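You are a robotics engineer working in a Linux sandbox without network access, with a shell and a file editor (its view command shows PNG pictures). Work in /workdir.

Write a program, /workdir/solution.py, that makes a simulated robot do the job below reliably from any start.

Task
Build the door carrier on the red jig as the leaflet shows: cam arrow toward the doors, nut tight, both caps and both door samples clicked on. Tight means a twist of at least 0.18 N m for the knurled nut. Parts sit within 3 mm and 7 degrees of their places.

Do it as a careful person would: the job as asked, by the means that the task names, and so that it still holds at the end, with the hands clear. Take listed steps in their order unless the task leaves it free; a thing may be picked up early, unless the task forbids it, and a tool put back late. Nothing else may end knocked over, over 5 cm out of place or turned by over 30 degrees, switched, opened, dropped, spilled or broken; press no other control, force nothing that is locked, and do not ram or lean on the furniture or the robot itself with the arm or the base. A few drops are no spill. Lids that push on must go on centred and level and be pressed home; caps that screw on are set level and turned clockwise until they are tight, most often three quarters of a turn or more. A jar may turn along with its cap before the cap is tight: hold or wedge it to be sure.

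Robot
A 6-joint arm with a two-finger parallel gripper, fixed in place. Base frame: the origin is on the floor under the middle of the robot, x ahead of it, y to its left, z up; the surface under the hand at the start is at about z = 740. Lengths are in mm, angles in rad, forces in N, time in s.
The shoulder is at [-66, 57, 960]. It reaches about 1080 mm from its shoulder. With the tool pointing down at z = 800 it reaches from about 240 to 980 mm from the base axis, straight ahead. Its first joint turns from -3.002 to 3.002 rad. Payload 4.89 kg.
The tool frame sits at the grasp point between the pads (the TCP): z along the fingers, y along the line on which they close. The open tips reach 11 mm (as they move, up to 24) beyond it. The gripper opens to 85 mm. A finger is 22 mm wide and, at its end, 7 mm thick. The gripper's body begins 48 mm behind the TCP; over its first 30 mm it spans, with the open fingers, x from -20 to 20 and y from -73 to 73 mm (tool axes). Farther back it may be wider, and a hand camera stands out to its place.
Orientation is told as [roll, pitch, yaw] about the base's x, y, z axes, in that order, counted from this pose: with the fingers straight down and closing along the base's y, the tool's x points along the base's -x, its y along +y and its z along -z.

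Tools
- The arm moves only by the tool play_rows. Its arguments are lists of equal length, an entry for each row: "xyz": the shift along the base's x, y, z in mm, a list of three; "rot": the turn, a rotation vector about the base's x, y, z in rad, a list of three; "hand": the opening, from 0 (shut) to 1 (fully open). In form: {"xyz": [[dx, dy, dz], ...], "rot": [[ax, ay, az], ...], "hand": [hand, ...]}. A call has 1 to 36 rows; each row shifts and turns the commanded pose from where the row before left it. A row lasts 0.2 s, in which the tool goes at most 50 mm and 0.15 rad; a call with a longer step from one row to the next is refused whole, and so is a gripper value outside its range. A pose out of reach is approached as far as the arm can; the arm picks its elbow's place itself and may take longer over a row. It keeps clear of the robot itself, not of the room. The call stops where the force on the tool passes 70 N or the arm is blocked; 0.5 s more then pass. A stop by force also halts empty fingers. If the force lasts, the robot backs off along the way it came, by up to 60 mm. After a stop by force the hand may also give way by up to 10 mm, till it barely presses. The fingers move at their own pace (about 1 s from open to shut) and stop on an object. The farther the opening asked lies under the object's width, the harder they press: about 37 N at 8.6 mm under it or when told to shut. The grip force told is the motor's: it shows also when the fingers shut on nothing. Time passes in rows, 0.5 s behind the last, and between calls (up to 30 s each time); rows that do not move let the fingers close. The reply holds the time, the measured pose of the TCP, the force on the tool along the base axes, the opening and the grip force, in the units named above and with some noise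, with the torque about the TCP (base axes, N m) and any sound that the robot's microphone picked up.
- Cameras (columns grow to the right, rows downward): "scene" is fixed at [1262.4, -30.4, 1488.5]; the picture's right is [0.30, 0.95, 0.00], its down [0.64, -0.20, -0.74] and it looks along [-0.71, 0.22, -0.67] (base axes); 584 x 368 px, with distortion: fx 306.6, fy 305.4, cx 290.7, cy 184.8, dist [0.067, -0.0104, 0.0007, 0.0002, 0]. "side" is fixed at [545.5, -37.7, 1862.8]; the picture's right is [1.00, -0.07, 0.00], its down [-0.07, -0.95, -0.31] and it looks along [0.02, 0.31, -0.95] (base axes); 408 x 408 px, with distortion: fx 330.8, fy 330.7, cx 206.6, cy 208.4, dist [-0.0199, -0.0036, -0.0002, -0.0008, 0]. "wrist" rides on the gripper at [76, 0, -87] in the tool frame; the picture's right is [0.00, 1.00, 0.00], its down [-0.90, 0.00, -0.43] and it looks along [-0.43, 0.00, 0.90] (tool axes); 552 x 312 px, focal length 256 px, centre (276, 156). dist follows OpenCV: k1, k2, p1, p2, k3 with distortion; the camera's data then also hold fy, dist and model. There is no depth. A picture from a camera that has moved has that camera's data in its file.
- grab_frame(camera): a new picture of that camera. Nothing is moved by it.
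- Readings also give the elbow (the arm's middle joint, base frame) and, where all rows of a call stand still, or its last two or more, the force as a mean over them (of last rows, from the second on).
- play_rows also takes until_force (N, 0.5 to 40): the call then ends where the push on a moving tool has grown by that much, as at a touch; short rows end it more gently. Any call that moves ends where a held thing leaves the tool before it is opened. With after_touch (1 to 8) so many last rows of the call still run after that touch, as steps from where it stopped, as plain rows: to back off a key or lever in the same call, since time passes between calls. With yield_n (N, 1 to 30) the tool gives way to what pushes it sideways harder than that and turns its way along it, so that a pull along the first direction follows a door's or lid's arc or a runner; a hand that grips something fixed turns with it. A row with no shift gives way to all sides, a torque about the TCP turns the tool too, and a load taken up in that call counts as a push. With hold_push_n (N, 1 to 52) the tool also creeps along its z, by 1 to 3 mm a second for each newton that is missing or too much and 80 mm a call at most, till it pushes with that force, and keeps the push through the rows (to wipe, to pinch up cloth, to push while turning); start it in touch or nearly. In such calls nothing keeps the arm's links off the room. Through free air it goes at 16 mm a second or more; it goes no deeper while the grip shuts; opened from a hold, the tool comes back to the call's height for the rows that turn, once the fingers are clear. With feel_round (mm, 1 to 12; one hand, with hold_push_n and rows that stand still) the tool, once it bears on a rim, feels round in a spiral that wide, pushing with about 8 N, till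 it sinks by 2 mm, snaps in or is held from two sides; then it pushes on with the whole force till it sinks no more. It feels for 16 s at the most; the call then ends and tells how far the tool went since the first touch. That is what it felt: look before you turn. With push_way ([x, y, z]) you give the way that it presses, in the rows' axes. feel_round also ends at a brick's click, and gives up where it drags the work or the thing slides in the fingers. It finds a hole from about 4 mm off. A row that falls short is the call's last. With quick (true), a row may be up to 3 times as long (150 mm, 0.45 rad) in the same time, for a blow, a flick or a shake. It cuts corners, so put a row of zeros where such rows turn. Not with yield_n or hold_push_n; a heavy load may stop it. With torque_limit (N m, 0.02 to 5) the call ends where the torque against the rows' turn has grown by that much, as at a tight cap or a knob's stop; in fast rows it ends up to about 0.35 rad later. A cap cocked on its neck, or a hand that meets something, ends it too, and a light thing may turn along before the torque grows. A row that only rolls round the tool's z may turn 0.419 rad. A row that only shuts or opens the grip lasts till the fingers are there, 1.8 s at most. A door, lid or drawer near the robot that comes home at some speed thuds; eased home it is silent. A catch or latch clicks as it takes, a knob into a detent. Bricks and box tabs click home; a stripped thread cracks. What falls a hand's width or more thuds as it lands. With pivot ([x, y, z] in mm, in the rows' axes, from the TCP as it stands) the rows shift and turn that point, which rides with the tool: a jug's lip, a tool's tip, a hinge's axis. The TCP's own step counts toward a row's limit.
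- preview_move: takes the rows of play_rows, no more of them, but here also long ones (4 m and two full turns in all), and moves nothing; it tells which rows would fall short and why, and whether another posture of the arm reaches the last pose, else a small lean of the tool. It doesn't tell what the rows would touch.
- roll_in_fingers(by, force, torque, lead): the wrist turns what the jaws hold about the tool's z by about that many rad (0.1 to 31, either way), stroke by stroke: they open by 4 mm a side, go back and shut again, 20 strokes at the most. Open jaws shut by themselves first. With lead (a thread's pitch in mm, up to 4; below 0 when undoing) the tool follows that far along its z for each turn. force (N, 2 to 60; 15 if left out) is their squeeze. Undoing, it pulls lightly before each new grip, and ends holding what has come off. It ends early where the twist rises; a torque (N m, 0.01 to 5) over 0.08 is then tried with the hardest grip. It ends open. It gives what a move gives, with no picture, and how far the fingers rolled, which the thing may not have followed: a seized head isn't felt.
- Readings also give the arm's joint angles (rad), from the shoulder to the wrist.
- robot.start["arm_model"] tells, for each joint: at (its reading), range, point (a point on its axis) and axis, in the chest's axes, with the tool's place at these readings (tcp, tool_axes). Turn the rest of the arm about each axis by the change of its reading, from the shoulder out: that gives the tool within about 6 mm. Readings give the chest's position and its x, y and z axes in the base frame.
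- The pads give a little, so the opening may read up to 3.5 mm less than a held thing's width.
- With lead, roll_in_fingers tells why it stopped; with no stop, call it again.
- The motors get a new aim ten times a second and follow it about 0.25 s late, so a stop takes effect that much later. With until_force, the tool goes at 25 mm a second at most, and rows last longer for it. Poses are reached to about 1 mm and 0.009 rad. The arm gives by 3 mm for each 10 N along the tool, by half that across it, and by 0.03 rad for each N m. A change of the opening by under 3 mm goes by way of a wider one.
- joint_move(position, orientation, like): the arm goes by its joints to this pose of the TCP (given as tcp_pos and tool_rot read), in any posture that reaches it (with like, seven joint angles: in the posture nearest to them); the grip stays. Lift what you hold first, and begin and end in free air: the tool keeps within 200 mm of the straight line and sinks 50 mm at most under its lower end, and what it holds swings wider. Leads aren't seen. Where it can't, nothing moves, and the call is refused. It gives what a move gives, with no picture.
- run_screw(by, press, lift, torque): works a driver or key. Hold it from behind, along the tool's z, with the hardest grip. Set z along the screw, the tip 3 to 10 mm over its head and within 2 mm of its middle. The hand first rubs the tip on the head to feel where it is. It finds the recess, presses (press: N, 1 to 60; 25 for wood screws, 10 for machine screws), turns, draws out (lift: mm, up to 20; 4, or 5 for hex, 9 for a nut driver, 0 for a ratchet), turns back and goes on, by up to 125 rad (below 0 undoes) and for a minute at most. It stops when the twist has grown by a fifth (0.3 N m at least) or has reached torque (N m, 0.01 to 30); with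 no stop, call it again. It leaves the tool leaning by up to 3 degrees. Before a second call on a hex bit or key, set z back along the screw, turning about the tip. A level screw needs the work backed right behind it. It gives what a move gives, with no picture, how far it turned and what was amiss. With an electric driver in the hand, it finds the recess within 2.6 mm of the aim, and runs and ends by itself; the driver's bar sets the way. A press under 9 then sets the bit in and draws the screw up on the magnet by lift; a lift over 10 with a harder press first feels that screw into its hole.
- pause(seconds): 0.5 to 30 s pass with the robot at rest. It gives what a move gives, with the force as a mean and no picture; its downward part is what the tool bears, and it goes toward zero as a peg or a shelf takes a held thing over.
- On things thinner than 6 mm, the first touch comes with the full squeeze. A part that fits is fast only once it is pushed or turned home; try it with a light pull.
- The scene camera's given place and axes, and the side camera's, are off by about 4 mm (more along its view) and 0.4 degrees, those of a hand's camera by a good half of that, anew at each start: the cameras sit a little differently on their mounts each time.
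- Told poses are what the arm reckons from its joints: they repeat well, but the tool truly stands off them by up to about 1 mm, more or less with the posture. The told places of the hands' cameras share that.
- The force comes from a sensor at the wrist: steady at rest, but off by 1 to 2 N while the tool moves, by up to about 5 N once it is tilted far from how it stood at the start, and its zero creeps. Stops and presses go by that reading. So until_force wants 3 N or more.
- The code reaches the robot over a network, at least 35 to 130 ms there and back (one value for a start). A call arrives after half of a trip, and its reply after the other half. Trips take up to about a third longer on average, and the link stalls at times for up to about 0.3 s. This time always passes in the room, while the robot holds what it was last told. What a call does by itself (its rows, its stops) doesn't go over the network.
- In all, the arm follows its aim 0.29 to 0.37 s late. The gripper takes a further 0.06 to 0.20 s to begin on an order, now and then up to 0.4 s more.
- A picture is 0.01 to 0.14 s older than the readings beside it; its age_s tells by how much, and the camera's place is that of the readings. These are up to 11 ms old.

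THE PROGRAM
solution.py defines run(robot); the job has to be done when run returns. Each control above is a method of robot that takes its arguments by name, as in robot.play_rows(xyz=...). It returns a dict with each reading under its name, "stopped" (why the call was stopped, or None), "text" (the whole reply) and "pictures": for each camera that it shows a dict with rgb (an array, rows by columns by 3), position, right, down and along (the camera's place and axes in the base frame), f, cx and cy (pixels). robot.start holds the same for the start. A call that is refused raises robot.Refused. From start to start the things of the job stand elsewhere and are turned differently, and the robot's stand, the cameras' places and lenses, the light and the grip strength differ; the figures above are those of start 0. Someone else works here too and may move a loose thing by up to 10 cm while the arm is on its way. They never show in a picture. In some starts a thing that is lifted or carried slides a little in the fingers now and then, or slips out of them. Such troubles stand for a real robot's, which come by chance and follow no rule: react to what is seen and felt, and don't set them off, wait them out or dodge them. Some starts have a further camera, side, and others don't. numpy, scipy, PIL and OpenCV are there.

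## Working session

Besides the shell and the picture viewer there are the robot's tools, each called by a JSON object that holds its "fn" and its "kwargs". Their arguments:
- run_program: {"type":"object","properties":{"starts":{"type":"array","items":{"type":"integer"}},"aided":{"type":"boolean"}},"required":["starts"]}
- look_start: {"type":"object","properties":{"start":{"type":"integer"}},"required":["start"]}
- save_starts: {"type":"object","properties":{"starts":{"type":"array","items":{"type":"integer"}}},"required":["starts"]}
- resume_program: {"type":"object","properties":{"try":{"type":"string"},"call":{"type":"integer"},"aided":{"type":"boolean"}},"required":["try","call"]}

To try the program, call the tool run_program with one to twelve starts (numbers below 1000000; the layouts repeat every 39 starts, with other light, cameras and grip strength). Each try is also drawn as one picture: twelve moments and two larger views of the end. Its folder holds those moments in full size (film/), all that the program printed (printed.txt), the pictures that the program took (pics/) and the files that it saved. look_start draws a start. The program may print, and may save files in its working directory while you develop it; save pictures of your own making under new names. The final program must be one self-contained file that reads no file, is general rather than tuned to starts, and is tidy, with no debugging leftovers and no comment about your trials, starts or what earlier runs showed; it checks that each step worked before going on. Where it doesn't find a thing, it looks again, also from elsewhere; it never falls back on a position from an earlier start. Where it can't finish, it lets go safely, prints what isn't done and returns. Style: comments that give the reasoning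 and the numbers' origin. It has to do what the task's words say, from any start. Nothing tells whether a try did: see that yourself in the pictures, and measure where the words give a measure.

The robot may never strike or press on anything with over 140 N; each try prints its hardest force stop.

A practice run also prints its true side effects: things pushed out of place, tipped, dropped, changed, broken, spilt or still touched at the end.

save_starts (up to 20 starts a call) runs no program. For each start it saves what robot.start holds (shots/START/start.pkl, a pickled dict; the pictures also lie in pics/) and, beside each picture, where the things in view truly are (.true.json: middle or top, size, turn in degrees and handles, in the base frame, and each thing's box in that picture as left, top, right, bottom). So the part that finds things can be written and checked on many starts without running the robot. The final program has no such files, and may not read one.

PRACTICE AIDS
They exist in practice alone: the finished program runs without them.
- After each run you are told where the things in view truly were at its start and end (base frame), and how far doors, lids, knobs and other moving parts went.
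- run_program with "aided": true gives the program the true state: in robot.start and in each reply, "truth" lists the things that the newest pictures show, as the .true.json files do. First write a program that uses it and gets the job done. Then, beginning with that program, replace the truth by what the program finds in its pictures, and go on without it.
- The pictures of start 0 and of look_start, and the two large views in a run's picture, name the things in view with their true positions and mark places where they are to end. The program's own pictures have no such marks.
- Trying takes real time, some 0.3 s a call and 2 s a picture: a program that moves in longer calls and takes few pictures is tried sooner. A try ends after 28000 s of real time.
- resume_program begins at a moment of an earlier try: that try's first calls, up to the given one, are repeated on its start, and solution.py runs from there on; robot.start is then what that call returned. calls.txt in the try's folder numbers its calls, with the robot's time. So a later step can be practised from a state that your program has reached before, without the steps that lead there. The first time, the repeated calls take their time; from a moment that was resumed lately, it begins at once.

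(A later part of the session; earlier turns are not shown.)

```bash
cd /workdir; cat src/g_grasp.py src/h_steps.py
```

```text
# ======================================================================================
# Choosing how to hold a part
# ======================================================================================

def holder_handles(side):
    return [(Y, 44.8, [(28, -6.5 * side, 14), (40, -6.5 * side, 14), (16, -6.5 * side, 14)], 0),
            (Z, 27.0, [(25, 0, 13.5), (25, -8 * side, 13.5), (25, 8 * side, 13.5)], 0)]


# Opposite faces to grip: closing axis, width, points between them (the best first), and a
# cost for a poorer hold. A door is held by its panel: fingers on its block would meet the
# holder before the click. A damper's highest point serves where it lies against a board's edge.
HANDLES = {
    "arm": [(Y, 36.0, [(90, 0, -8.5), (64, 0, 0.7), (150, 0, -15.7)], 0),
            (unit(np.array([22, 0, 62.2])), 11.8, [(90, 0, -8.5), (90, 10, -8.5), (90, -10, -8.5)], 0)],
    "left holder": holder_handles(-1),
    "right holder": holder_handles(1),
    "door": [(Y, 22.4, [(25.5, -6.6, 88), (-25.5, -6.6, 88)], 0), (X, 25.0, [(0, 15, 86.5)], 1),
             (Y, 17.8, [(47, -8.9, 88), (-47, -8.9, 88), (48, -8.9, 50), (-48, -8.9, 50), (0, -8.9, 12)], 0)],
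    "damper": [(Y, 14.0, [(0, 0, 13), (0, 0, 9), (12, 0, 13), (-12, 0, 13), (0, 0, 15.4)], 0), (Z, 18.0, [(0, 0, 9)], 0),
               (X, 50.0, [(0, 3.5, 13.5), (0, -3.5, 13.5), (0, 0, 15.4)], 0.5)],
    "cam": [(flat(0, 0, 0, rad(turn))[:3, 1], 56.0, [(0, 0, 6), (0, 0, 8)], 0) for turn in (0, 15, -15, 30, -30)]
           + [(Z, 12.0, [(-18, 0, 6), (0, 18, 6), (0, -18, 6)], 0), (X, 69.2, [(6.6, 0, 6), (6.6, 0, 8)], 2)],
    "nut": [(Y, 33.0, [(0, 0, 7.5), (0, 0, 10)], 0)],
    "bush": [(Y, 26.0, [(0, 0, 4), (0, 0, 5.3)], 0)],
    "cap": [(Y, 20.0, [(0, 0, 7), (0, 0, 9.5)], 0)],
}
STAND_OFF = 45.0  # mm back along the fingers, where the hand looks once more
PUSH_GAP, PUSH_OPENING = 7.0, 55.0  # where the fingers come down to push the jig; they fit between its arms


class Grasp:
    """The tool's pose G in the part's frame. `depth`: how far the tips reach past the point."""

    def __init__(self, kind, R, width, point, depth, offset=0.0, cost=0.0):
        self.kind, self.width = kind, width
        self.G = pose(point + R @ (offset, 0, depth - tip_reach(width)), R)
        self.tips = apply(self.G, [(x, side * (width / 2 + y), tip_reach(width)) for x in (-11, 11) for y in (0, 11) for side in SIDES])
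        self.cost = cost + 2.5 / depth + (offset / 9) ** 2

    def clear(self):
        """Whether the hand gets there and shuts without meeting the rest of the part."""
        shape = SHAPES[self.kind]
        points = np.abs(apply(inv(self.G), np.r_[shape.skin, shape.points]) + (0, 0, 500)) - (0, 0, 500)
        return not any(((points[:, 0] < max(-low[0], high[0]) + 1) & (points[:, 1] > low[1]) & (points[:, 1] < high[1] + 1)
                        & (points[:, 2] < high[2] + 1)).any() for low, high in hand_boxes(self.width + 12, self.width + 1.6))


@functools.lru_cache(None)
def grasps(kind):
    """For each way of turning the tool round the part, the grasps with that turn, best first."""
    groups = []
    for closing, width, points, cost in HANDLES[kind]:
        first = unit(np.cross(closing, np.cross(closing, Z if abs(closing[2]) < 0.9 else Y)))
        for angle, sign in itertools.product(rad(np.arange(0, 360, 15)), (1, -1)):
            approach = apply(pose(turn=closing * angle), first)
            R = np.array([np.cross(sign * closing, approach), sign * closing, approach]).T
            groups.append(sorted((Grasp(kind, R, width, np.array(point, float), depth, offset, cost + 0.4 * rank)
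                                  for rank, point in enumerate(points) for depth in (2, 2.7, 3.5, 5, 8, 10)
                                  for offset in (0, 4, -4, 8, -8)), key=lambda g: g.cost))
    return groups


def lean_of(T):
    return np.arccos(np.clip(-T[2, 2], -1, 1))


def gap_between(shape, T, other):
    """About how far a shape at T is from another thing; below zero they overlap."""
    points = np.r_[shape.corners, shape.skin[::3]]
    return -other.shape.depth_inside(apply(inv(other.T) @ T, points)).max()


def spins(kind, T, step=15):
    return [T @ flat(0, 0, 0, a) for a in rad(np.arange(0, 360 if kind in ROUND else 1, step))]


@functools.lru_cache(None)
def comes_to_rest(kind, up):
    """Which direction of a part points up in the end, if it is let go with `up` pointing up."""
    shape, up = SHAPES[kind], unit(np.array(up))
    for _ in range(60):
        near = np.r_[[up], apply(pose(turn=turn_between(Z, up)), unit(ring(circle(0.05, n=12), 1)))]
        heights = ((shape.centre - shape.corners) @ near.T).max(0)
        if heights.min() > heights[0] - 0.05:
            break
        up = near[heights.argmin()]
    return up


class Visit:
    """How the hand gets to a pose and away: how wide it opens, and the free pose it starts from."""

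    def __init__(self, cost, T, opening, outside):
        self.cost, self.T, self.opening, self.outside = cost, T, opening, outside


Plan = collections.namedtuple("Plan", "cost thing grasp pick place")


class Planner:
    """Chooses the grasp for a part, so that it suits both where it lies and where it is to go."""

    def __init__(self, hand):
        self.hand, self.world, self.kinematics = hand, hand.world, hand.kinematics

    def visit(self, thing, T, width, margins):
        """The best Visit to the tool pose T, opening by one of the margins on each side, or None."""
        def gap(shift, enough):
            return self.world.clearance(shifted(T, shift), boxes, [thing], enough)

        if not self.kinematics.reaches(T, 2):
            return None
        back, best = -T[:3, 2], None
        for k, margin in enumerate(margins):
            opening = min(width + 2 * margin, FULL_OPENING)
            boxes = hand_boxes(opening, width)
            if best and best.cost < 0.5 * k or gap(0 * Z, 1) < 0.5:
                continue
            beside = min(gap(shift + 4 * Z, 4) for shift in (0 * Z, 15 * back, 30 * back))
            for far in (STAND_OFF, 110) if beside > 0.5 else ():
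                if (self.kinematics.reaches(shifted(T, far * back), 2) and self.kinematics.reaches(shifted(T, far * back + 25 * Z))
                        and min(gap(far * back + up * Z, 4) for up in (0, 40, 90)) > 3):
                    cost = 0.5 * k + 0.5 * (4 - beside) + (far > STAND_OFF)
                    if not best or cost < best.cost:
                        best = Visit(cost, T, opening, shifted(T, far * back))
                    break
        return best

    def choose(self, thing, turns, place):
        """The cheapest Plan, or None.

        turns(G): the cost of ending with the tool turned so in the part's frame, None if it can't.
        place(grasp): the Visit at the far end, or None.
        """
        floor = max(thing.shape.lowest(thing.T), self.world.table)
        now = self.kinematics.lean_and_spin(self.hand.aim)[3]
        options, placed = [], {}
        around = [t for t in self.world.things if t is not thing and gap_between(thing.shape, thing.T, t) < 30]

        def tips_fit(T, grasp):
            tips = apply(T, grasp.tips)
            return tips[:, 2].min() > floor + 1 and all(t.shape.depth_inside(apply(inv(t.T), tips)).max() < -0.5 for t in around)

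        for group in grasps(thing.kind):
            ends = [(T, T @ group[0].G) for T in spins(thing.kind, thing.T)]
            ends = [(T, A) for T, A in ends if lean_of(A) < rad(64) and self.kinematics.reaches(A, -8)]
            far_cost = turns(group[0].G) if ends else None
            for T, A in ends if far_cost is not None else ():
                cost = far_cost + 2.2 * lean_of(A) ** 2 + 0.08 * abs(self.kinematics.lean_and_spin(A)[3] - now)
                cost += 3 * any(np.linalg.norm(rotvec(A @ inv(B))) < rad(20) for B in thing.shunned)
                options.append((cost, T, group))
        best = None
        for cost, T, group in sorted(options, key=lambda o: o[0])[:260]:
            tried = 0
            for grasp in group:
                if tried == 3 or best and cost + grasp.cost > best.cost:
                    break
                if placed.get(grasp, True) is None or not tips_fit(T, grasp) or not grasp.clear:
                    continue
                if grasp not in placed:
                    placed[grasp] = place(grasp)
                if placed[grasp]:
                    tried += 1
                    pick = self.visit(thing, T @ grasp.G, grasp.width, (6.5, 3.5))
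                    if pick and (not best or cost + grasp.cost + pick.cost + placed[grasp].cost < best.cost):
                        best = Plan(cost + grasp.cost + pick.cost + placed[grasp].cost, thing, grasp, pick, placed[grasp])
        return best

    def seat_visit(self, thing, step, G, width):
        """The best Visit that puts the part, held as G says, into its seat. Sets .seat on it."""
        best, foot = None, self.kinematics.foot
        ways = [(S, S @ G) for S in spins(thing.kind, step.seat(), 22.5)]
        ways = [(S, B, 0.1 * abs(self.kinematics.solve(B)[2])) for S, B in ways
                if self.kinematics.reaches(shifted(B, -step.way() * (step.entry + 22)))]
        for S, B, cost in sorted(ways, key=lambda w: w[2]):
            visit = self.visit(thing, B, width, (4, 2.5)) if not best or cost < best.cost else None
            if visit and (not best or visit.cost + cost < best.cost):
                best, visit.cost, visit.seat = visit, visit.cost + cost, S
        return best

    def direct(self, thing, step):
        """A grasp that takes the part straight to its seat."""
        def turns(G):
            lean = lean_of(G)
            reached = lean < rad(47) and any(self.kinematics.reaches(S @ G, -8) for S in spins(thing.kind, step.seat(), 45))
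            return 4 * lean ** 2 if reached else None

        def place(grasp):
            if grasp.tips[:, 2].min() >= step.floor:
                return self.seat_visit(thing, step, grasp.G, grasp.width)
        return self.choose(thing, turns, place)

    def free_spots(self, thing):
        """Places on the table with room round them, in easy reach, the roomiest and nearest first."""
        world = self.world
        free = (world.heights([0], [thing], world.reserved)[0] <= world.table) & (world.top > 0)
        room = world.CELL * cv2.distanceTransform(ndimage.binary_opening(free, disc(3)).astype(np.uint8), cv2.DIST_L2, 5)
        xy = world.CORNER + world.CELL * np.argwhere(room > thing.shape.radius + 12)
        out = np.linalg.norm(xy - self.kinematics.foot[:2], axis=1)
        rating = (np.minimum(room[world.cells(xy)], thing.shape.radius + 85) - 0.05 * np.linalg.norm(xy - thing.middle[:2], axis=1)
                  - np.maximum(np.abs(out - 600) - 170, 0))
        spots = []
        while len(spots) < 5 and len(xy):
            spots.append(xy[rating.argmax()])
            far = np.linalg.norm(xy - spots[-1], axis=1) > 90
            xy, rating = xy[far], rating[far]
        return spots

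    def tipping(self, kind, G):
        """(cost, lean) at which to let go of a part, so that it comes to lie as upright as can be."""
        options = []
        for lean in rad(np.arange(-52.5, 53, 7.5)):
            up = (G @ inv(pose(turn=Y * lean) @ pose(turn=DOWN)))[:3, 2]
            end = comes_to_rest(kind, tuple(up.round(3)))
            fall = turn_between(end, up)
            farther = apply(pose(turn=unit(fall) * rad(10)), up)  # it must still get there from 10 degrees farther off
            stable = any(rest[2, :3] @ end > 0.99 or kind in ROUND and abs(np.arcsin(rest[2, 2]) - np.arcsin(end[2])) < 0.14
                         for rest in rests(kind)) or kind in TWO_FACED and end[2] < -0.99
            if stable and (np.linalg.norm(fall) < rad(8) or comes_to_rest(kind, tuple(farther.round(3))) @ end > 0.95):
                left = np.arccos(np.clip(abs(end[2]) if kind in TWO_FACED else end[2], -1, 1))
                options.append((3 * max(left - 0.2, 0) + 2.5 * fall @ fall + 2 * lean ** 2, lean))
        return min(options, default=(None, None))

    def table_visit(self, thing, G, width, lean, spots):
        """The best Visit that lays the part, held as G says, on a free spot."""
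        best = None
        for k, (x, y) in enumerate(spots):
            for yaw in rad(np.arange(0, 360, 30)):
                R = flat(0, 0, 0, yaw) @ pose(turn=Y * lean) @ pose(turn=DOWN) @ inv(G)
                B = thing.shape.lying(R, x, y, self.world.table) @ G
                lacking = self.world.table + 1 - apply(B, [(11, 0, tip_reach(width)), (-11, 0, tip_reach(width))])[:, 2].min()
                cost = 0.15 * k + 0.1 * abs(self.kinematics.solve(B)[2]) + 0.3 * max(lacking, 0)
                if lacking < 4 and (not best or cost < best.cost):
                    visit = self.visit(thing, shifted(B, Z * max(lacking, 0)), width, (5,))
                    if visit and (not best or visit.cost + cost < best.cost):
                        best, visit.cost = visit, visit.cost + cost
            if best and best.cost < 0.15 * k + 0.6:
                break
        return best

    def by_way_of_table(self, thing):
        """A grasp that lays the part down elsewhere, more upright than it is if it isn't."""
        spots = self.free_spots(thing)
        tipping = functools.lru_cache(None)(lambda R: self.tipping(thing.kind, pose(turn=np.reshape(R, (3, 3)))))

        def place(grasp):
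            return self.table_visit(thing, grasp.G, grasp.width, tipping(tuple(grasp.G[:3, :3].flat))[1], spots)
        return self.choose(thing, lambda G: tipping(tuple(G[:3, :3].flat))[0], place)

    def pick_cost(self, thing, among):
        """How hard the part would be to pick up at all, if only these other things stood about."""
        present, self.world.things = self.world.things, among
        plan = self.choose(thing, lambda G: 0.0, lambda grasp: Visit(0.0, None, None, None))
        self.world.things = present
        return plan.cost if plan else np.inf

    def blockers(self, thing):
        """Loose neighbours without which the part could be picked up, the most hindering first."""
        near = [t for t in self.world.loose() if t is not thing and gap_between(thing.shape, thing.T, t) < 150]
        costs = [self.pick_cost(thing, [t for t in self.world.things if t is not other]) for other in near]
        return [near[k] for k in np.argsort(costs) if costs[k] < np.inf]

    def walled_in(self, thing, steps, T):
        """Whether a loose part would be in the way, or hard to get at, by the time that it is due.

        T is where the jig will stand, `steps` are those still to do.
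        """
        due = max(k for k, step in enumerate(steps) if step.kind == thing.kind)
        jig = self.world.all("jig")[0]
        future = [Thing("jig", T)] + [Thing(s.kind, T @ s.on_jig) for s in steps[:due] if s.kind != thing.kind]
        future += [Thing(t.kind, T @ inv(jig.T) @ t.T) for t in self.world.things if t.built]
        gap = min(gap_between(thing.shape, thing.T, t) for t in future)
        if gap > 100:
            return False
        left = [t for t in self.world.things if t.kind in (*BOARDS, "leaflet")]
        left += self.world.loose(*[s.kind for s in steps[due:]])
        cost = self.pick_cost(thing, left + future)
        return gap < 5 and T is not jig.T or cost > 3 and cost > 2 + min(self.pick_cost(thing, self.world.things), 1e3)

    def crowding(self, steps, T):
        """How badly the parts at the arms' ends would lack room or reach, with the jig at T."""
        cost = 0.0
        for step in steps:
            if np.linalg.norm(step.on_jig[:2, 3]) > 100:
                shape, S = SHAPES[step.kind], T @ step.on_jig
                start = S @ pose(-step.along * (step.entry + 6))
                cost += max(0, *[7 - gap_between(shape, at, t) for at in (S, start) for t in self.world.all("leaflet", *BOARDS)])
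                turns = sorted((group[0].G for group in grasps(step.kind)), key=lean_of)
                lean = next((lean_of(G) for G in turns if lean_of(G) < rad(47) for spun in spins(step.kind, S, 45)
                             if all(self.kinematics.reaches(shifted(spun @ G, by), 4) for by in (0 * Z, (start - S)[:3, 3] + 30 * Z))), np.pi)
                cost += 12 * max(lean - rad(16), 0)
        return cost

    def push(self, steps):
        """The shift of the jig that gives the steps room, if the first needs any, and the hand's pose for it.

        The fingers push side by side on the front edge of the jig's plate, either side of its
        centre of mass, so that it slides backward without turning.
        """
        world, jig, boxes = self.world, self.world.all("jig")[0], hand_boxes(PUSH_OPENING)
        if self.crowding(steps[:1], jig.T) < 1:
            return None
        starts = []
        for lean, yaw in itertools.product(rad([0, -10, -20, 10]), rad([-90, 90])):
            A = pose(turn=X * lean) @ flat(0, 0, 0, yaw) @ pose(turn=DOWN)
            tips = apply(A, [(x, 0, tip_reach(PUSH_OPENING)) for x in (-11, 11)])
            A = jig.T @ shifted(A, (0, -75.2 - PUSH_GAP - tips[:, 1].max(), 88 - tips[:, 2].min()))
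            if all(self.kinematics.reaches(B, 2) and world.clearance(B, boxes) > 1.5 for B in (A, shifted(A, 50 * Z))):
                starts.append(A)
        best, least = None, self.crowding(steps, jig.T) - 0.5
        for distance in range(15, 110, 15) if starts else ():
            shift = distance * jig.T[:3, 1]
            T = shifted(jig.T, shift)
            if (min(gap_between(jig.shape, T, t) for t in world.all("leaflet", *BOARDS)) < 4
                    or world.top[world.cells(apply(T, jig.shape.solids[0][0]))].min() < 0):
                break
            cost = self.crowding(steps, T) + distance / 30
            if cost < least:
                best, least = (shift, starts[0]), cost
        return best


# ======================================================================================
# The leaflet's steps
# ======================================================================================

class Step:
    """One part to put on.

    base: the step whose part carries the seat; place: the seat in that part's frame;
    entry: how far before the seat the part first meets something; along: the way it goes in;
    floor: the height on the part below which fingers would meet what lies round the seat.
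    """

    def __init__(self, kind, name, base=None, place=None, entry=0.0, floor=-np.inf, along=-Z):
        self.kind, self.name, self.base, self.place = kind, name, base, place
        self.entry, self.floor, self.along = entry, floor, along
        self.on_jig = base.on_jig @ place if base else np.eye(4)
        self.part = None  # the thing, once it is on

    def seat(self):
        return self.base.part.T @ self.place

    def way(self):
        return self.seat()[:3, :3] @ self.along


def leaflet_steps(jig):
    """The parts in the leaflet's order. Heights follow from the stack of parts under each."""
    def pair(kind, base, place, **more):
        return {side: Step(kind.format(word), f"{word} {kind.split()[-1]}", base[side], place(side), **more)
                for side, word in SIDES.items()}

    stand = Step("jig", "jig")
    stand.part = jig
    on_jig = dict.fromkeys(SIDES, stand)
    arms = pair("arm", on_jig, arm_seat, entry=17)
    dampers = pair("damper", on_jig, lambda side: flat(33 * side, 44.7, 100, rad(90 - 90 * side)), entry=9, floor=9.4)
    cam = Step("cam", "cam", stand, flat(0, 0, 112.8, rad(-90)), entry=26, floor=1)
    nut = Step("nut", "nut", stand, flat(0, 0, 124.8), entry=14, floor=2)
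    bushes = pair("bush", arms, lambda side: flat(182, 0, -9.5), entry=46, floor=1)
    holders = pair("{} holder", arms, lambda side: flat(182, 0, -1.5, rad(-90 * side)), entry=38, floor=3)
    caps = pair("cap", arms, lambda side: flat(182, 0, 26.8), entry=10, floor=1)
    doors = pair("door", holders, lambda side: flat(85.7, 0, -74.6, rad(90)), entry=27, along=Y)
    return [*arms.values(), *dampers.values(), cam, nut, *bushes.values(), *holders.values(), *caps.values(), *doors.values()]
```

```bash
cd /workdir; cat src/i_job.py
```

```text
# ======================================================================================
# Doing the job
# ======================================================================================

class Job:
    ATTEMPTS = 8  # for each step

    def __init__(self, robot):
        self.world = World(Kinematics(robot.start))
        self.hand = Hand(robot, self.world)
        self.scout, self.planner = Scout(self.hand), Planner(self.hand)
        self.steps = []
        self.grasp = None  # how the held part was meant to be gripped

    @property
    def to_do(self):
        return [step for step in self.steps if not step.part]

    # ---- taking a part up and laying it down

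    def pick(self, plan):
        world, hand, thing, grasp, visit = self.world, self.hand, plan.thing, plan.grasp, plan.pick
        thing.T, thing.doubtful = visit.T @ inv(grasp.G), True
        hand.come_down(visit.outside, visit.opening)
        sigma = [2, 2, 0.3, 0, 0, 0.04] if thing.level else [1.5, 1.5, 0.6, 0.02, 0.02, 0.03]
        view = hand.picture()
        seen = refit(world, thing, [view], sigma, pivot=grasp.G[:3, 3])
        if seen.score < 0.35:
            raise Trouble(f"the {thing.kind} is not where it was")
        thing.T, goal = seen.T, seen.T @ grasp.G
        back = visit.outside[:3, 3] - visit.T[:3, 3]
        hand.settle(shifted(goal, back))
        blocked = hand.touch((goal - hand.T)[:3, 3], 7) and np.linalg.norm((goal - hand.T)[:3, 3]) > 2.5
        if not blocked:
            hand.set_opening(grasp.width - 12)  # past the 8.6 mm that give the full squeeze
        if blocked or not -4.5 < hand.opening - grasp.width < 2:
            thing.shunned.append(goal)
            self.let_go(visit)
            raise Trouble(f"the fingers did not get round the {thing.kind}")
        # Shutting centres the part between the pads. A leaning one may also tip as they touch it.
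        closing = hand.T[:3, 1]
        thing.T = shifted(thing.T, closing * (closing @ (hand.T - goal)[:3, 3]))
        sigma = [1, 0.3, 0.3, 0.003, 0.01, 0.02] if thing.level else [1.5, 0.3, 1, 0.01, 0.06, 0.02]
        thing.T = refit(world, thing, [hand.picture()], sigma, axes=hand.T[:3, :3], pivot=grasp.G[:3, 3]).T
        hand.held, hand.grip, hand.width, self.grasp = thing, inv(hand.T) @ thing.T, hand.opening, grasp
        boxes = hand_boxes(hand.opening)
        upward = all(world.clearance(shifted(hand.T, up * Z), boxes, [thing], 1) > 0.5 for up in (15, 35, 60, 90))
        if hand.touch(Z * (25 if upward else 4), 14):
            self.let_go(visit)
            raise Trouble(f"the {thing.kind} does not come free")
        if not upward:
            hand.line(shifted(hand.aim, back), 10)

    def let_go(self, visit):
        """Open as far as there is room, and back out along the fingers."""
        hand = self.hand
        hand.held = None
        hand.set_opening(visit.opening)
        hand.line(shifted(hand.aim, visit.outside[:3, 3] - visit.T[:3, 3]), 12)

    def lay_down(self, visit=None):
        """Lay the held part on a free spot of the table."""
        hand, planner, thing, G = self.hand, self.planner, self.hand.held, self.grasp.G
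        visit = visit or planner.table_visit(thing, G, self.grasp.width, planner.tipping(thing.kind, G)[1] or 0,
                                             planner.free_spots(thing))
        if visit is None:
            raise Trouble(f"there is no room to lay the {thing.kind} down")
        hand.come_down(shifted(visit.T, 15 * Z))
        hand.touch(-17 * Z, 5)
        self.let_go(visit)
        thing.shunned = []

    def put_aside(self, things):
        """Lay one of these parts on a free spot, or else a neighbour that keeps the hand from one.

        Returns whether it could.
        """
        planner = self.planner
        for thing in itertools.chain(things, (other for t in things for other in planner.blockers(t))):
            plan = planner.by_way_of_table(thing)
            if plan:
                self.pick(plan)
                self.lay_down(plan.place)
                self.scout.views, self.scout.refuted = [], []
                self.scout.find_parts(thing.middle)
                return True
        return False

    def fetch(self, step):
        """Pick up a part for the step, held so that it can go to its seat."""
        for _ in range(5):
            things = self.world.loose(step.kind)
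            plans = [plan for plan in (self.planner.direct(thing, step) for thing in things) if plan]
            if plans:
                return self.pick(min(plans, key=lambda p: p.cost + np.linalg.norm((p.place.T - p.pick.T)[:3, 3]) / 200))
            if not self.put_aside(things):
                break
        raise Trouble(f"no grip takes the {step.kind} to its seat")

    # ---- room for the work

    def make_room(self):
        """Slide the jig if the next part would not fit in where it stands, and move what would be walled in."""
        world, hand, jig, steps = self.world, self.hand, self.scout.jig, self.to_do
        shift, start = self.planner.push(steps) or (None, None)
        T = jig.T if shift is None else shifted(jig.T, shift)
        world.reserved = [Thing("jig", T), *[Thing(step.kind, T @ step.on_jig) for step in steps],
                          *[Thing("door", T @ step.on_jig @ pose(-40 * Y)) for step in steps if step.kind == "door"]]
        for _ in range(4) if shift is not None or steps[0].kind == "arm" else ():
            if not self.put_aside([t for t in world.loose() if self.planner.walled_in(t, steps, T)]):
                break
        if shift is None:
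            return
        hand.come_down(shifted(start, 50 * Z), PUSH_OPENING)
        if refit(world, jig, [hand.picture()], [1.5, 1.5, 0.3, 0, 0, 0.005]).score < 0.4 or hand.touch(-50 * Z, 7):
            raise Trouble("the jig is not where it was")
        stuck = hand.touch(shift + unit(shift) * (PUSH_GAP + 2), 40)  # it slides at 15 to 25 N; the arm gives by 2 mm
        world.move(jig, shifted(jig.T, (hand.T - start)[:3, 3] * (1, 1, 0) - unit(shift) * PUSH_GAP))
        hand.line(shifted(hand.aim, -unit(shift) * PUSH_GAP), 5)
        self.scout.views = []
        self.scout.refind(jig)
        if stuck:
            raise Trouble("the jig does not slide")

    # ---- putting a part on

    def check_grip(self, view):
        """Take over the held part's pose from the picture if it has slid in the fingers.

        Its bevels shift its edges by up to 2 px as the light changes, so less than 3 px is no slide.
        """
        hand, thing = self.hand, self.hand.held
        how = dict(axes=hand.T[:3, :3], pivot=self.grasp.G[:3, 3])
        best = still = refit(self.world, thing, [view], [0.3, 0.3, 0.3, 0.003, 0.003, 0.003], **how)
        edges = Edges(view, thing.shape, still.T, (), 1)
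        for scale in (1, 3) if edges.count else ():
            slid = refit(self.world, thing, [view], scale * np.array([1.5, 0.15, 2, 0.004, 0.06, 0.004]), **how)
            moved = view.project(apply(slid.T, thing.shape.points[edges.index])) - edges.pixels
            if np.percentile(np.abs((moved * edges.normal).sum(1)), 95) > 3 and slid.score > 1.12 * best.score:
                best = slid
        if best.score < 0.25:
            raise Trouble(f"the {thing.kind} does not sit in the fingers as it did")
        if best is not still:
            thing.T, hand.grip = best.T, inv(hand.T) @ best.T

    def check_seat(self, step, view, least):
        """Measure the seat in the picture that shows the held part too, so that errors of the arm and
        the camera cancel. Returns whether the seat was there."""
        world, jig, base = self.world, self.scout.jig, step.base.part
        still, nudged_on = (refit(world, jig, [view], sigma, pivot=step.on_jig[:3, 3])
                            for sigma in ([1.2, 1.2, 0.3, 0, 0, 0.002], [3, 3, 0.3, 0, 0, 0.02]))
        seen = nudged_on if nudged_on.count > 150 and nudged_on.score > 1.1 * still.score else still
        if seen.count > 60:
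            if seen.score < least:
                return False
            world.move(jig, seen.T)
        if base is not jig:  # an arm has 0.4 mm of play on its pins; a holder swivels by 3 degrees
            seen = refit(world, base, [view], [0.7, 0.7, 0.3, 0, 0, 0.03 if step.kind == "door" else 0.004],
                         pivot=step.place[:3, 3] * (step.kind != "door"))
            base.T = seen.T
        return seen.score > least - 0.1

    def line_up(self, step):
        """Bring the held part before its seat and measure both. Returns the Visit."""
        hand, least = self.hand, 0.45
        for _ in range(4):
            visit = self.planner.seat_visit(hand.held, step, self.grasp.G, self.grasp.width)
            if visit is None:
                break
            visit.spin = inv(step.seat()) @ visit.seat
            # From 22 mm above, the camera sees the seat past the part. A door comes down before its holder.
            hand.come_down(self.aim_for(step, visit, step.entry + 6, 45 if step.kind == "door" else 16))
            view = hand.picture()
            before = hand.grip
            self.check_grip(view)
            if not self.check_seat(step, view, least):
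                hand.rise(220)
                if not self.scout.refresh(self.scout.jig.middle):
                    least = 0.3
                elif self.planner.push([step]):
                    raise Trouble("the jig has been moved to where there is no room")
            elif np.linalg.norm(rotvec(hand.grip @ inv(before))) < rad(4):
                return visit
        raise Trouble(f"the {step.kind} could not be lined up with its seat")

    def aim_for(self, step, visit, back=0.0, up=0.0):
        """The tool's pose with the held part so far before its seat."""
        return shifted(step.seat() @ visit.spin @ inv(self.hand.grip), up * Z - back * step.way())

    def short(self, step, visit):
        return (self.aim_for(step, visit) - self.hand.T)[:3, 3] @ step.way()

    def holds(self, way):
        """A light pull, 3 mm and so some 6 N: whether the part is fast."""
        hand, before = self.hand, self.hand.force
        hand.line(shifted(hand.aim, -3 * way), 1)
        pull = (hand.force - before) @ way
        hand.line(shifted(hand.aim, 3 * way), 1)
        return pull > 3.5

    def insert(self, step, visit):
        """Slide the lined-up part home, feeling round where it catches. Returns whether it got there.

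        Caps and doors click at 3 N, and the jig slides at 12 N or more, hence the light pushes.
        """
        hand, way, clicks = self.hand, step.way(), step.kind in ("cap", "door")
        rest = 8.5 if step.kind == "nut" else 0.0  # where the nut meets its thread
        start = self.aim_for(step, visit, step.entry + 4)
        if hand.line(start, 5, until_force=7):
            return False
        hand.settle(start)
        hand.heard = ""
        hand.touch(way * (step.entry + 7), 7)
        for reach in (3, 5):
            if self.short(step, visit) > rest + (2 if clicks else 4) and "snap" not in hand.heard:
                hand.play([hand.aim] * 2, hold_push_n=8 if step.kind == "door" else 10, feel_round=reach, push_way=way.tolist())
        if clicks and "snap" not in hand.heard and self.short(step, visit) < 5:
            hand.touch(way * 4, 11)
            return "snap" in hand.heard or self.holds(way)
        return self.short(step, visit) < rest + 4 or clicks and "snap" in hand.heard

    def tighten(self, step, visit):
        """Run the nut down its 1.5 mm thread until the twist is 0.25 N m, well over the 0.18 asked."""
        hand, nut = self.hand, self.hand.held
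        if lean_of(hand.T) > rad(3) or np.hypot(*hand.grip[:2, 3]) > 1.5:  # the wrist must roll about the stud
            height = self.short(step, visit)
            self.let_go(visit)
            G = Grasp("nut", DOWN, self.grasp.width, 7.5 * Z, 5).G
            visit = self.planner.seat_visit(nut, step, G, self.grasp.width)
            if visit is None:
                raise Trouble("the hand cannot get over the stud")
            visit.spin, hand.grip = inv(step.seat()) @ visit.seat, inv(G)
            hand.come_down(self.aim_for(step, visit, height + 30), visit.opening)
            if not self.check_seat(step, hand.picture(), 0.35):
                raise Trouble("the jig is not where it was")
            hand.settle(self.aim_for(step, visit, height + 30))
            hand.touch(-30 * Z, 7)
        hand.held, tight = None, False
        for _ in range(5):  # a call makes 2.5 of the 6 turns
            if not tight:
                stopped = hand.call("roll_in_fingers", by=31, force=15, torque=0.25, lead=1.5)["stopped"]
                tight = "rose to the torque" in (stopped or "")
        self.let_go(visit)
        if not tight:
            raise Trouble("the nut did not run down tight")

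    def seated(self, step, thing, views):
        """Whether the views show the part in its seat, well within the 3 mm and 7 degrees allowed."""
        seat = thing.T = step.seat()
        seen = refit(self.world, thing, views, [1, 1, 0.5, 0.005, 0.005, 0.02], pivot=(0, 0, 0))
        good = seen.score > 0.3 and alike(thing.kind, seen.T, seat, 2.8, rad(5))
        if good:
            thing.T = pose((*seen.T[:2, 3], seat[2, 3]), Z * yaw_of(seen.T))
        return good

    def put_on(self, step):
        hand = self.hand
        self.make_room()
        self.fetch(step)
        thing = hand.held
        for _ in range(3):
            visit = self.line_up(step)
            if self.insert(step, visit):
                break
            if hand.line(self.aim_for(step, visit, step.entry + 8), 3, until_force=12):
                self.let_go(visit)
                raise Trouble(f"the {step.kind} is stuck short of its seat")
        else:
            raise Trouble(f"the {step.kind} does not go in")
        if step.kind == "nut":
            self.tighten(step, visit)
        else:
            self.let_go(visit)
        views = [hand.picture()]
        for _ in range(3):
            if self.seated(step, thing, views[-1:]):
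                step.part, thing.built, thing.doubtful = thing, True, False
                return
            views += [view for view in [hand.look_at(thing.middle, 170, rad(30), None, thing, views)] if view]
            self.check_seat(step, views[-1], 0.3)
        raise Trouble(f"the {step.kind} is not seen in its seat")

    # ---- the whole

    def take_stock(self):
        """After a trouble: get clear, free the hand, and find what has moved or fallen."""
        hand, place = self.hand, self.hand.T[:3, 3]
        hand.rise(200)
        self.scout.refresh(place)
        if hand.held:
            self.lay_down()
        self.scout.find_parts(place)

    def attempt(self, name, work):
        """Do a piece of work, taking stock and starting it anew after each trouble."""
        for attempt in range(self.ATTEMPTS):
            try:
                if attempt:
                    self.take_stock()
                return work()
            except Trouble as trouble:
                print(f"{name}: {trouble}")
        raise Trouble(f"the {name} did not work out in {self.ATTEMPTS} attempts")

    def build(self):
        for step in self.to_do:
            self.attempt(step.name, lambda: self.put_on(step))
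            print(f"{step.name}: on")

    def run(self):
        self.scout.survey()
        self.steps = leaflet_steps(self.scout.jig)
        self.attempt("search for the parts", lambda: self.scout.find_parts(self.scout.jig.middle))
        self.build()

    def stand_clear(self):
        hand = self.hand
        if hand.held:
            try:
                self.lay_down()
            except Trouble:
                hand.touch(Z * (self.world.table - hand.aim[2, 3]), 5)
                hand.held = None
                hand.set_opening(hand.opening + 10)
        hand.rise(330)


def run(robot):
    job = Job(robot)
    try:
        job.run()
    except Trouble as trouble:
        print(f"Giving up: {trouble}. Not done: {', '.join(step.name for step in job.to_do) or 'everything'}.")
    else:
        print("The door carrier is built.")
    job.stand_clear()
```

```bash
cd /workdir; cat dev/hooks.py dev/mk.sh dev/replay.py dev/see.py dev/outline.py dev/calls.py dev/ed.py; wc -l dev/*.py; ls runs | tail -30
```

```text
"""development only: logging, recording and checkpoints, installed into the program's globals"""
import pickle,time,sys,os,traceback,numpy as np,cv2
KIND={'carrier jig':'jig','carrier arm':'arm','pivot bush':'bush','left door holder':'left holder','right door holder':'right holder','pivot cap':'cap','door sample':'door','knurled nut':'nut','damper':'damper','cam':'cam','leaflet':'leaflet'}
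class Rec:
    def __init__(s,robot,rec=True):
        s._r=robot;s.start=robot.start;s.Refused=robot.Refused;s.f=rec and open('rec.pkl','wb');s._log('start',{},robot.start);s.n=0;s.truth=[]
    def _log(s,name,k,r):
        if not s.f: return
        r=dict(r)
        if r.get('pictures'): r['pictures']={c:{**p,'rgb':cv2.imencode('.png',p['rgb'])[1]} for c,p in r['pictures'].items()}
        pickle.dump((name,k,r),s.f);s.f.flush()
    def __getattr__(s,name):
        def f(**k):
            r=getattr(s._r,name)(**k);s.n+=1;s._log(name,k,r)
            if name=='grab_frame': s.truth=r.get('truth') or []
            if r.get('heard') or r.get('stopped') and 'changed by' not in r['stopped']: LOG('   !',name,r.get('heard'),(r.get('stopped') or '')[:110])
            return r
        return f
S=type('S',(),dict(f=None,robot=None,job=None))
def fmt(a):
    if isinstance(a,np.ndarray): return '['+' '.join('%.1f'%x for x in a.flat)+']'
    return '%.2f'%a if isinstance(a,(float,np.floating)) else str(a)
def LOG(*a):
    S.f.write('%d %.0f/%.0f '%(S.robot.n,S.job.hand.reply['time'] if S.job else 0,time.process_time())+' '.join(map(fmt,a))+'\n');S.f.flush()
def install(g,inject=None):
    G=type('G',(),{});G=G();G.__dict__=g
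    def dp(A,B): return np.r_[(A-B)[:3,3],np.degrees(G.rotvec(A@G.inv(B)))]
    def tru(t):
        c=[x for x in S.robot.truth if KIND.get(x['name'])==t.kind]
        if not c: return ''
        x=min(c,key=lambda x:np.linalg.norm(x['centre']-t.middle));return 'truth%s t%s'%(fmt(x['centre']-t.middle),x['tilt'])
    def wrap(owner,name,before=None,after=None):
        f=g[name] if owner is None else getattr(owner,name)
        def w(*a,**k):
            if before: before(*a,**k)
            r=f(*a,**k)
            if after: after(r,*a,**k)
            return r
        g.__setitem__(name,w) if owner is None else setattr(owner,name,w)
    wrap(None,'refit',None,lambda r,W,t,v,s,**k:LOG('  refit',sys._getframe(2).f_code.co_name,t.kind,r.score,r.count,dp(r.T,t.T),tru(G.Thing(t.kind,r.T))))
    wrap(None,'locate',None,lambda r,W,v,kind,*a:LOG('  locate',kind,len(v),*((r.score,r.match,'lead',min(r.lead,9.),'level',r.level,'tilt',np.degrees(G.tilt_of(r.T)),r.T[:3,3],tru(G.Thing(kind,r.T))) if r else [None])))
    wrap(None,'spot',None,lambda r,W,v,kind,*a:LOG('  spot',kind,len(v),*[T[:3,3].round() for T in r]))
    wrap(None,'find_large',None,lambda r,W,v,kind,*a:LOG('  large',kind,len(v),None if r is None else r[:3,3],'' if r is None else np.degrees(G.yaw_of(r))))
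    wrap(G.Job,'pick',lambda j,p:LOG('PICK',p.thing.kind,'cost',p.cost,'lean',np.degrees([G.lean_of(p.pick.T),G.lean_of(p.place.T)]),'w',p.grasp.width,p.grasp.G[:3,3],'open',p.pick.opening,'to','seat' if hasattr(p.place,'seat') else p.place.T[:3,3]),lambda r,j,p:LOG('  held',j.hand.opening,dp(j.hand.grip,G.inv(p.grasp.G))))
    wrap(G.Job,'lay_down',lambda j,v=None:LOG('LAY',j.hand.held.kind))
    wrap(G.Job,'insert',None,lambda r,j,st,v:LOG('INSERTED',st.name,r,'short',j.short(st,v),'off',st.seat()[:3,:3].T@(j.hand.T-j.aim_for(st,v))[:3,3],j.hand.heard,'F',j.hand.force))
    wrap(G.Job,'take_stock',lambda j:LOG('STOCK'))
    wrap(G.Planner,'push',None,lambda r,p,s:r and LOG('PUSH',r[0],np.degrees(G.lean_of(r[1]))))
    wrap(G.Hand,'touch',None,lambda r,h,s,f=6:LOG('  touch',sys._getframe(2).f_code.co_name,np.array(s,float),r,h.force) if r else None)
    g['print']=lambda *a:(LOG('>>',*a),None if a[0].endswith(': on') else print(*a))
    G.Thing.__getstate__=lambda t:{k:v for k,v in t.__dict__.items() if k!='shape'}
    def setst(t,d): t.__dict__.update(d);t.shape=G.SHAPES[t.kind]
    G.Thing.__setstate__=setst
    class Pk(pickle.Pickler):
        def persistent_id(s,o):
            if o is S.robot: return 'robot'
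            if isinstance(o,type) and g.get(o.__name__) is o and o.__module__==g.get('__name__'): return o.__name__
            if isinstance(o,G.View): return 'None'
    class Un(pickle.Unpickler):
        def persistent_load(s,i): return S.robot if i=='robot' else None if i=='None' else g[i]
    def save(j,name,work):
        os.makedirs('ck',exist_ok=True);r=j.hand.reply;j.hand.reply={k:v for k,v in r.items() if k!='pictures'}
        with open('ck/%d.pkl'%S.robot.n,'wb') as f:
            import io,zlib;b=io.BytesIO();Pk(b).dump(j);f.write(zlib.compress(b.getvalue(),1))
        LOG('=====',name)
    wrap(G.Job,'attempt',save)
    def restore(path):
        import io,zlib
        j=Un(io.BytesIO(zlib.decompress(open(path,'rb').read()))).load();j.scout.views=[];return j
    g['restore']=restore
    init=G.Job.__init__
    def newinit(j,robot):
        if g.get('RESUME'):
            j.__dict__.update(restore(g['RESUME']).__dict__)
            G.Scout.survey=lambda s:None
            steps=j.steps;g['leaflet_steps']=lambda jig:steps
        else: init(j,robot)
        S.job=j
    G.Job.__init__=newinit
    run=g['run']
    def traced(robot,rec=True):
        S.f=open('log.txt','w') if rec else sys.stdout;S.robot=Rec(robot,rec)
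        if inject: inject(G,S,LOG)
        try: run(S.robot)
        except Exception:
            if rec: LOG(traceback.format_exc())
            raise
        if rec: print('cpu %.0f'%time.process_time())
    g['run']=traced
#!/bin/bash
# mk.sh [final | RESUME path | -] [inject module]
cd /workdir; cat src/*.py > solution.py
if [ "$1" != final ]; then
  echo "
import sys; sys.path.insert(0,'/workdir/dev'); import hooks
RESUME=$([ -n "$1" -a "$1" != - ] && echo "'$1'" || echo None)
hooks.install(globals(), $([ -n "$2" ] && echo "__import__('$2').inject" || echo None))" >> solution.py
fi
"""run the present source against a recording: replay.py RUN [checkpoint call] [last call]"""
import lib,hooks
from aid import *
class End(Exception): pass
class Replay:
    class Refused(Exception): pass
    def __init__(s,d,n=0,last=10**9): s.L=load(d);s.start=s.L[0][2];s.n=n;s.last=last
    def __getattr__(s,name):
        def f(**k):
            s.n+=1
            if s.n>=len(s.L) or s.n>s.last: raise End('end')
            if s.L[s.n][0]!=name: raise End('diverged at %d'%s.n)
            return s.L[s.n][2]
        return f
def replay(d,n=0,last=10**9):
    d=sorted(glob.glob('/workdir/runs/'+d+'*'))[0];g=lib.__dict__
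    if n: g['RESUME']=d+'/ck/%d.pkl'%n
    hooks.install(g);hooks.Job=None
    import io;os.chdir('/tmp');r=Replay(d,n,last)
    _R=hooks.Rec.__init__
    def init(s,*a): _R(s,*a);s.n=n
    hooks.Rec.__init__=init
    try: g['run'](r,False)
    except End as e: print(e)
    return hooks.S.job
if __name__=='__main__': replay(sys.argv[1],*map(int,sys.argv[2:]))
"""see.py RUN CKPT call,call,.. [k] [w h]: overlays of the refits made at these calls -> v/see.png"""
import sys,lib,hooks,replay,cv2,numpy as np
run,ck,calls=sys.argv[1],int(sys.argv[2]),list(map(int,sys.argv[3].split(',')))
k=float(sys.argv[4]) if len(sys.argv)>4 else 3;size=tuple(map(int,sys.argv[5:7])) or (460,400);ims=[]
f=lib.refit
def refit(W,t,v,s,**kw):
    r=f(W,t,v,s,**kw)
    if hooks.S.robot.n in calls:
        if not ims or ims[-1][0]!=hooks.S.robot.n: ims.append((hooks.S.robot.n,lib.overlay(v[-1],[],k,size,at=lib.apply(r.T,t.shape.middle),text=str(hooks.S.robot.n))))
        ims.append((hooks.S.robot.n,lib.overlay(v[-1],[(t.shape,r.T)],k,size,text='%d %s %.2f'%(hooks.S.robot.n,t.kind,r.score))))
    return r
lib.refit=refit
replay.replay(run,ck,max(calls))
cv2.imwrite('/workdir/v/see.png',lib.grid([i for _,i in ims],max(1,1850//size[0])))
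"""outline.py RUN..: the believed outline of the table over a plan of the first pictures -> v/see.png"""
import lib,sys,glob,pickle
from aid import *
from lib import *
ims=[]
for run in sys.argv[1:]:
    d=sorted(glob.glob('/workdir/runs/'+run+'*'))[0];L=load(d);st=L[0][2]
    W=World(Kinematics(st));cam=Camera()
    ov=[View(r['pictures']['wrist'],cam,85) for n,k,r in L[1:7] if n=='grab_frame']
    fixed=find_table(W,ov,[p for n,p in st['pictures'].items() if n!='wrist'])
    c=4;g=np.arange(-500,1500,c);P=np.stack([*np.meshgrid(g,g[::-1]),np.full((len(g),)*2,740.)],-1)
    row=[]
    for vs in (ov,fixed[:1],fixed[1:]):
        im=np.zeros(P.shape,np.uint8)
        for v in vs:
            w=cv2.remap(gam(v.rgb[:,:,::-1]),v.project(P).astype(np.float32),None,cv2.INTER_LINEAR);ok=(w.max(2)>0)&((im.max(2)==0)|(w[...,0].astype(int)-w[...,2]>10));im[ok]=w[ok]
        for m,col in ((W.top,(0,255,0)),(W.room,(0,0,255))): im[np.abs(m[W.cells(P)])<=5]=col
        row.append(im)
    cv2.putText(row[0],run,(5,20),0,.7,(0,255,255),2);ims+=row
cv2.imwrite('/workdir/v/see.png',grid(ims,3))
"""calls.py RUN first last: the recorded calls"""
import pickle,sys,numpy as np,glob
run=sorted(glob.glob('/workdir/runs/'+sys.argv[1]+'*'))[0];a,b=map(int,sys.argv[2:4])
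f=open(run+'/rec.pkl','rb');n=0
while n<=b:
    try: name,k,r=pickle.load(f)
    except EOFError: break
    if n>=a:
        if name=='grab_frame': print(n,name)
        else:
            kk={x:v for x,v in k.items() if x not in('xyz','rot','hand')}
            if 'xyz' in k: kk.update(rows=len(k['xyz']),sum=np.sum(k['xyz'],0).round(1).tolist(),hand=round(k['hand'][-1]*85,1))
            print(n,name,kk,'t',r.get('time'),r['tcp_pos'],r['tool_rot'],'F',r['contact_force'],'M',r['moment'],'o',r['opening'],r.get('heard') or '',(r['stopped'] or '')[:90])
            if len(sys.argv)>4: print('     ',r['text'][:int(sys.argv[4])])
    n+=1
def sub(f,a,b,n=1):
    f='/workdir/src/'+f.replace('.py','')+'.py';s=open(f).read();assert s.count(a)>=1,(f,a);assert n==0 or s.count(a)==n,('count',s.count(a),a);open(f,'w').write(s.replace(a,b))
def cut(f,a,b,new):
    """replace from the start of a up to (not including) b; b=None: to the end"""
    f='/workdir/src/'+f.replace('.py','')+'.py';s=open(f).read();assert s.count(a)==1,(s.count(a),a);i=s.index(a);j=len(s) if b is None else s.index(b,i+1);open(f,'w').write(s[:i]+new+s[j:])
  2225 dev/_all.py
    56 dev/aid.py
    56 dev/base.py
    15 dev/calls.py
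    17 dev/closetest.py
    18 dev/data.py
    42 dev/dims.py
    40 dev/dims2.py
    78 dev/dry.py
     5 dev/ed.py
    87 dev/exp1.py
    10 dev/exp2.py
    21 dev/exp3.py
    88 dev/exp4.py
    21 dev/exp5.py
    22 dev/exp6.py
    16 dev/exp7.py
    23 dev/fake.py
    31 dev/feas.py
    28 dev/fitjig.py
    36 dev/fitparts.py
    22 dev/fitsmall.py
    19 dev/geo.py
    89 dev/hooks.py
    23 dev/ja.py
    12 dev/ja2.py
    12 dev/ja3.py
    19 dev/ja4.py
    25 dev/lib.py
    13 dev/mkworlds.py
    20 dev/nocases.py
    20 dev/outline.py
    26 dev/replay.py
    14 dev/see.py
    13 dev/show.py
    42 dev/t1.py
     9 dev/t2.py
    11 dev/t3.py
    13 dev/t4.py
    11 dev/t5.py
     8 dev/t6.py
    22 dev/topview.py
     9 dev/truth.py
  3387 total
011_start27
011_start3
011_start34
011_start37
011_start4
011_start5
012_start21
012_start9
013_start21
014_start21
015_start11
016_start11
016_start34
017_start12
018_start21
018_start4
018_start6
018_start8
019_start0
019_start11
019_start13
019_start19
019_start27
019_start3
019_start34
019_start37
019_start45
019_start47
019_start5
019_start7
```

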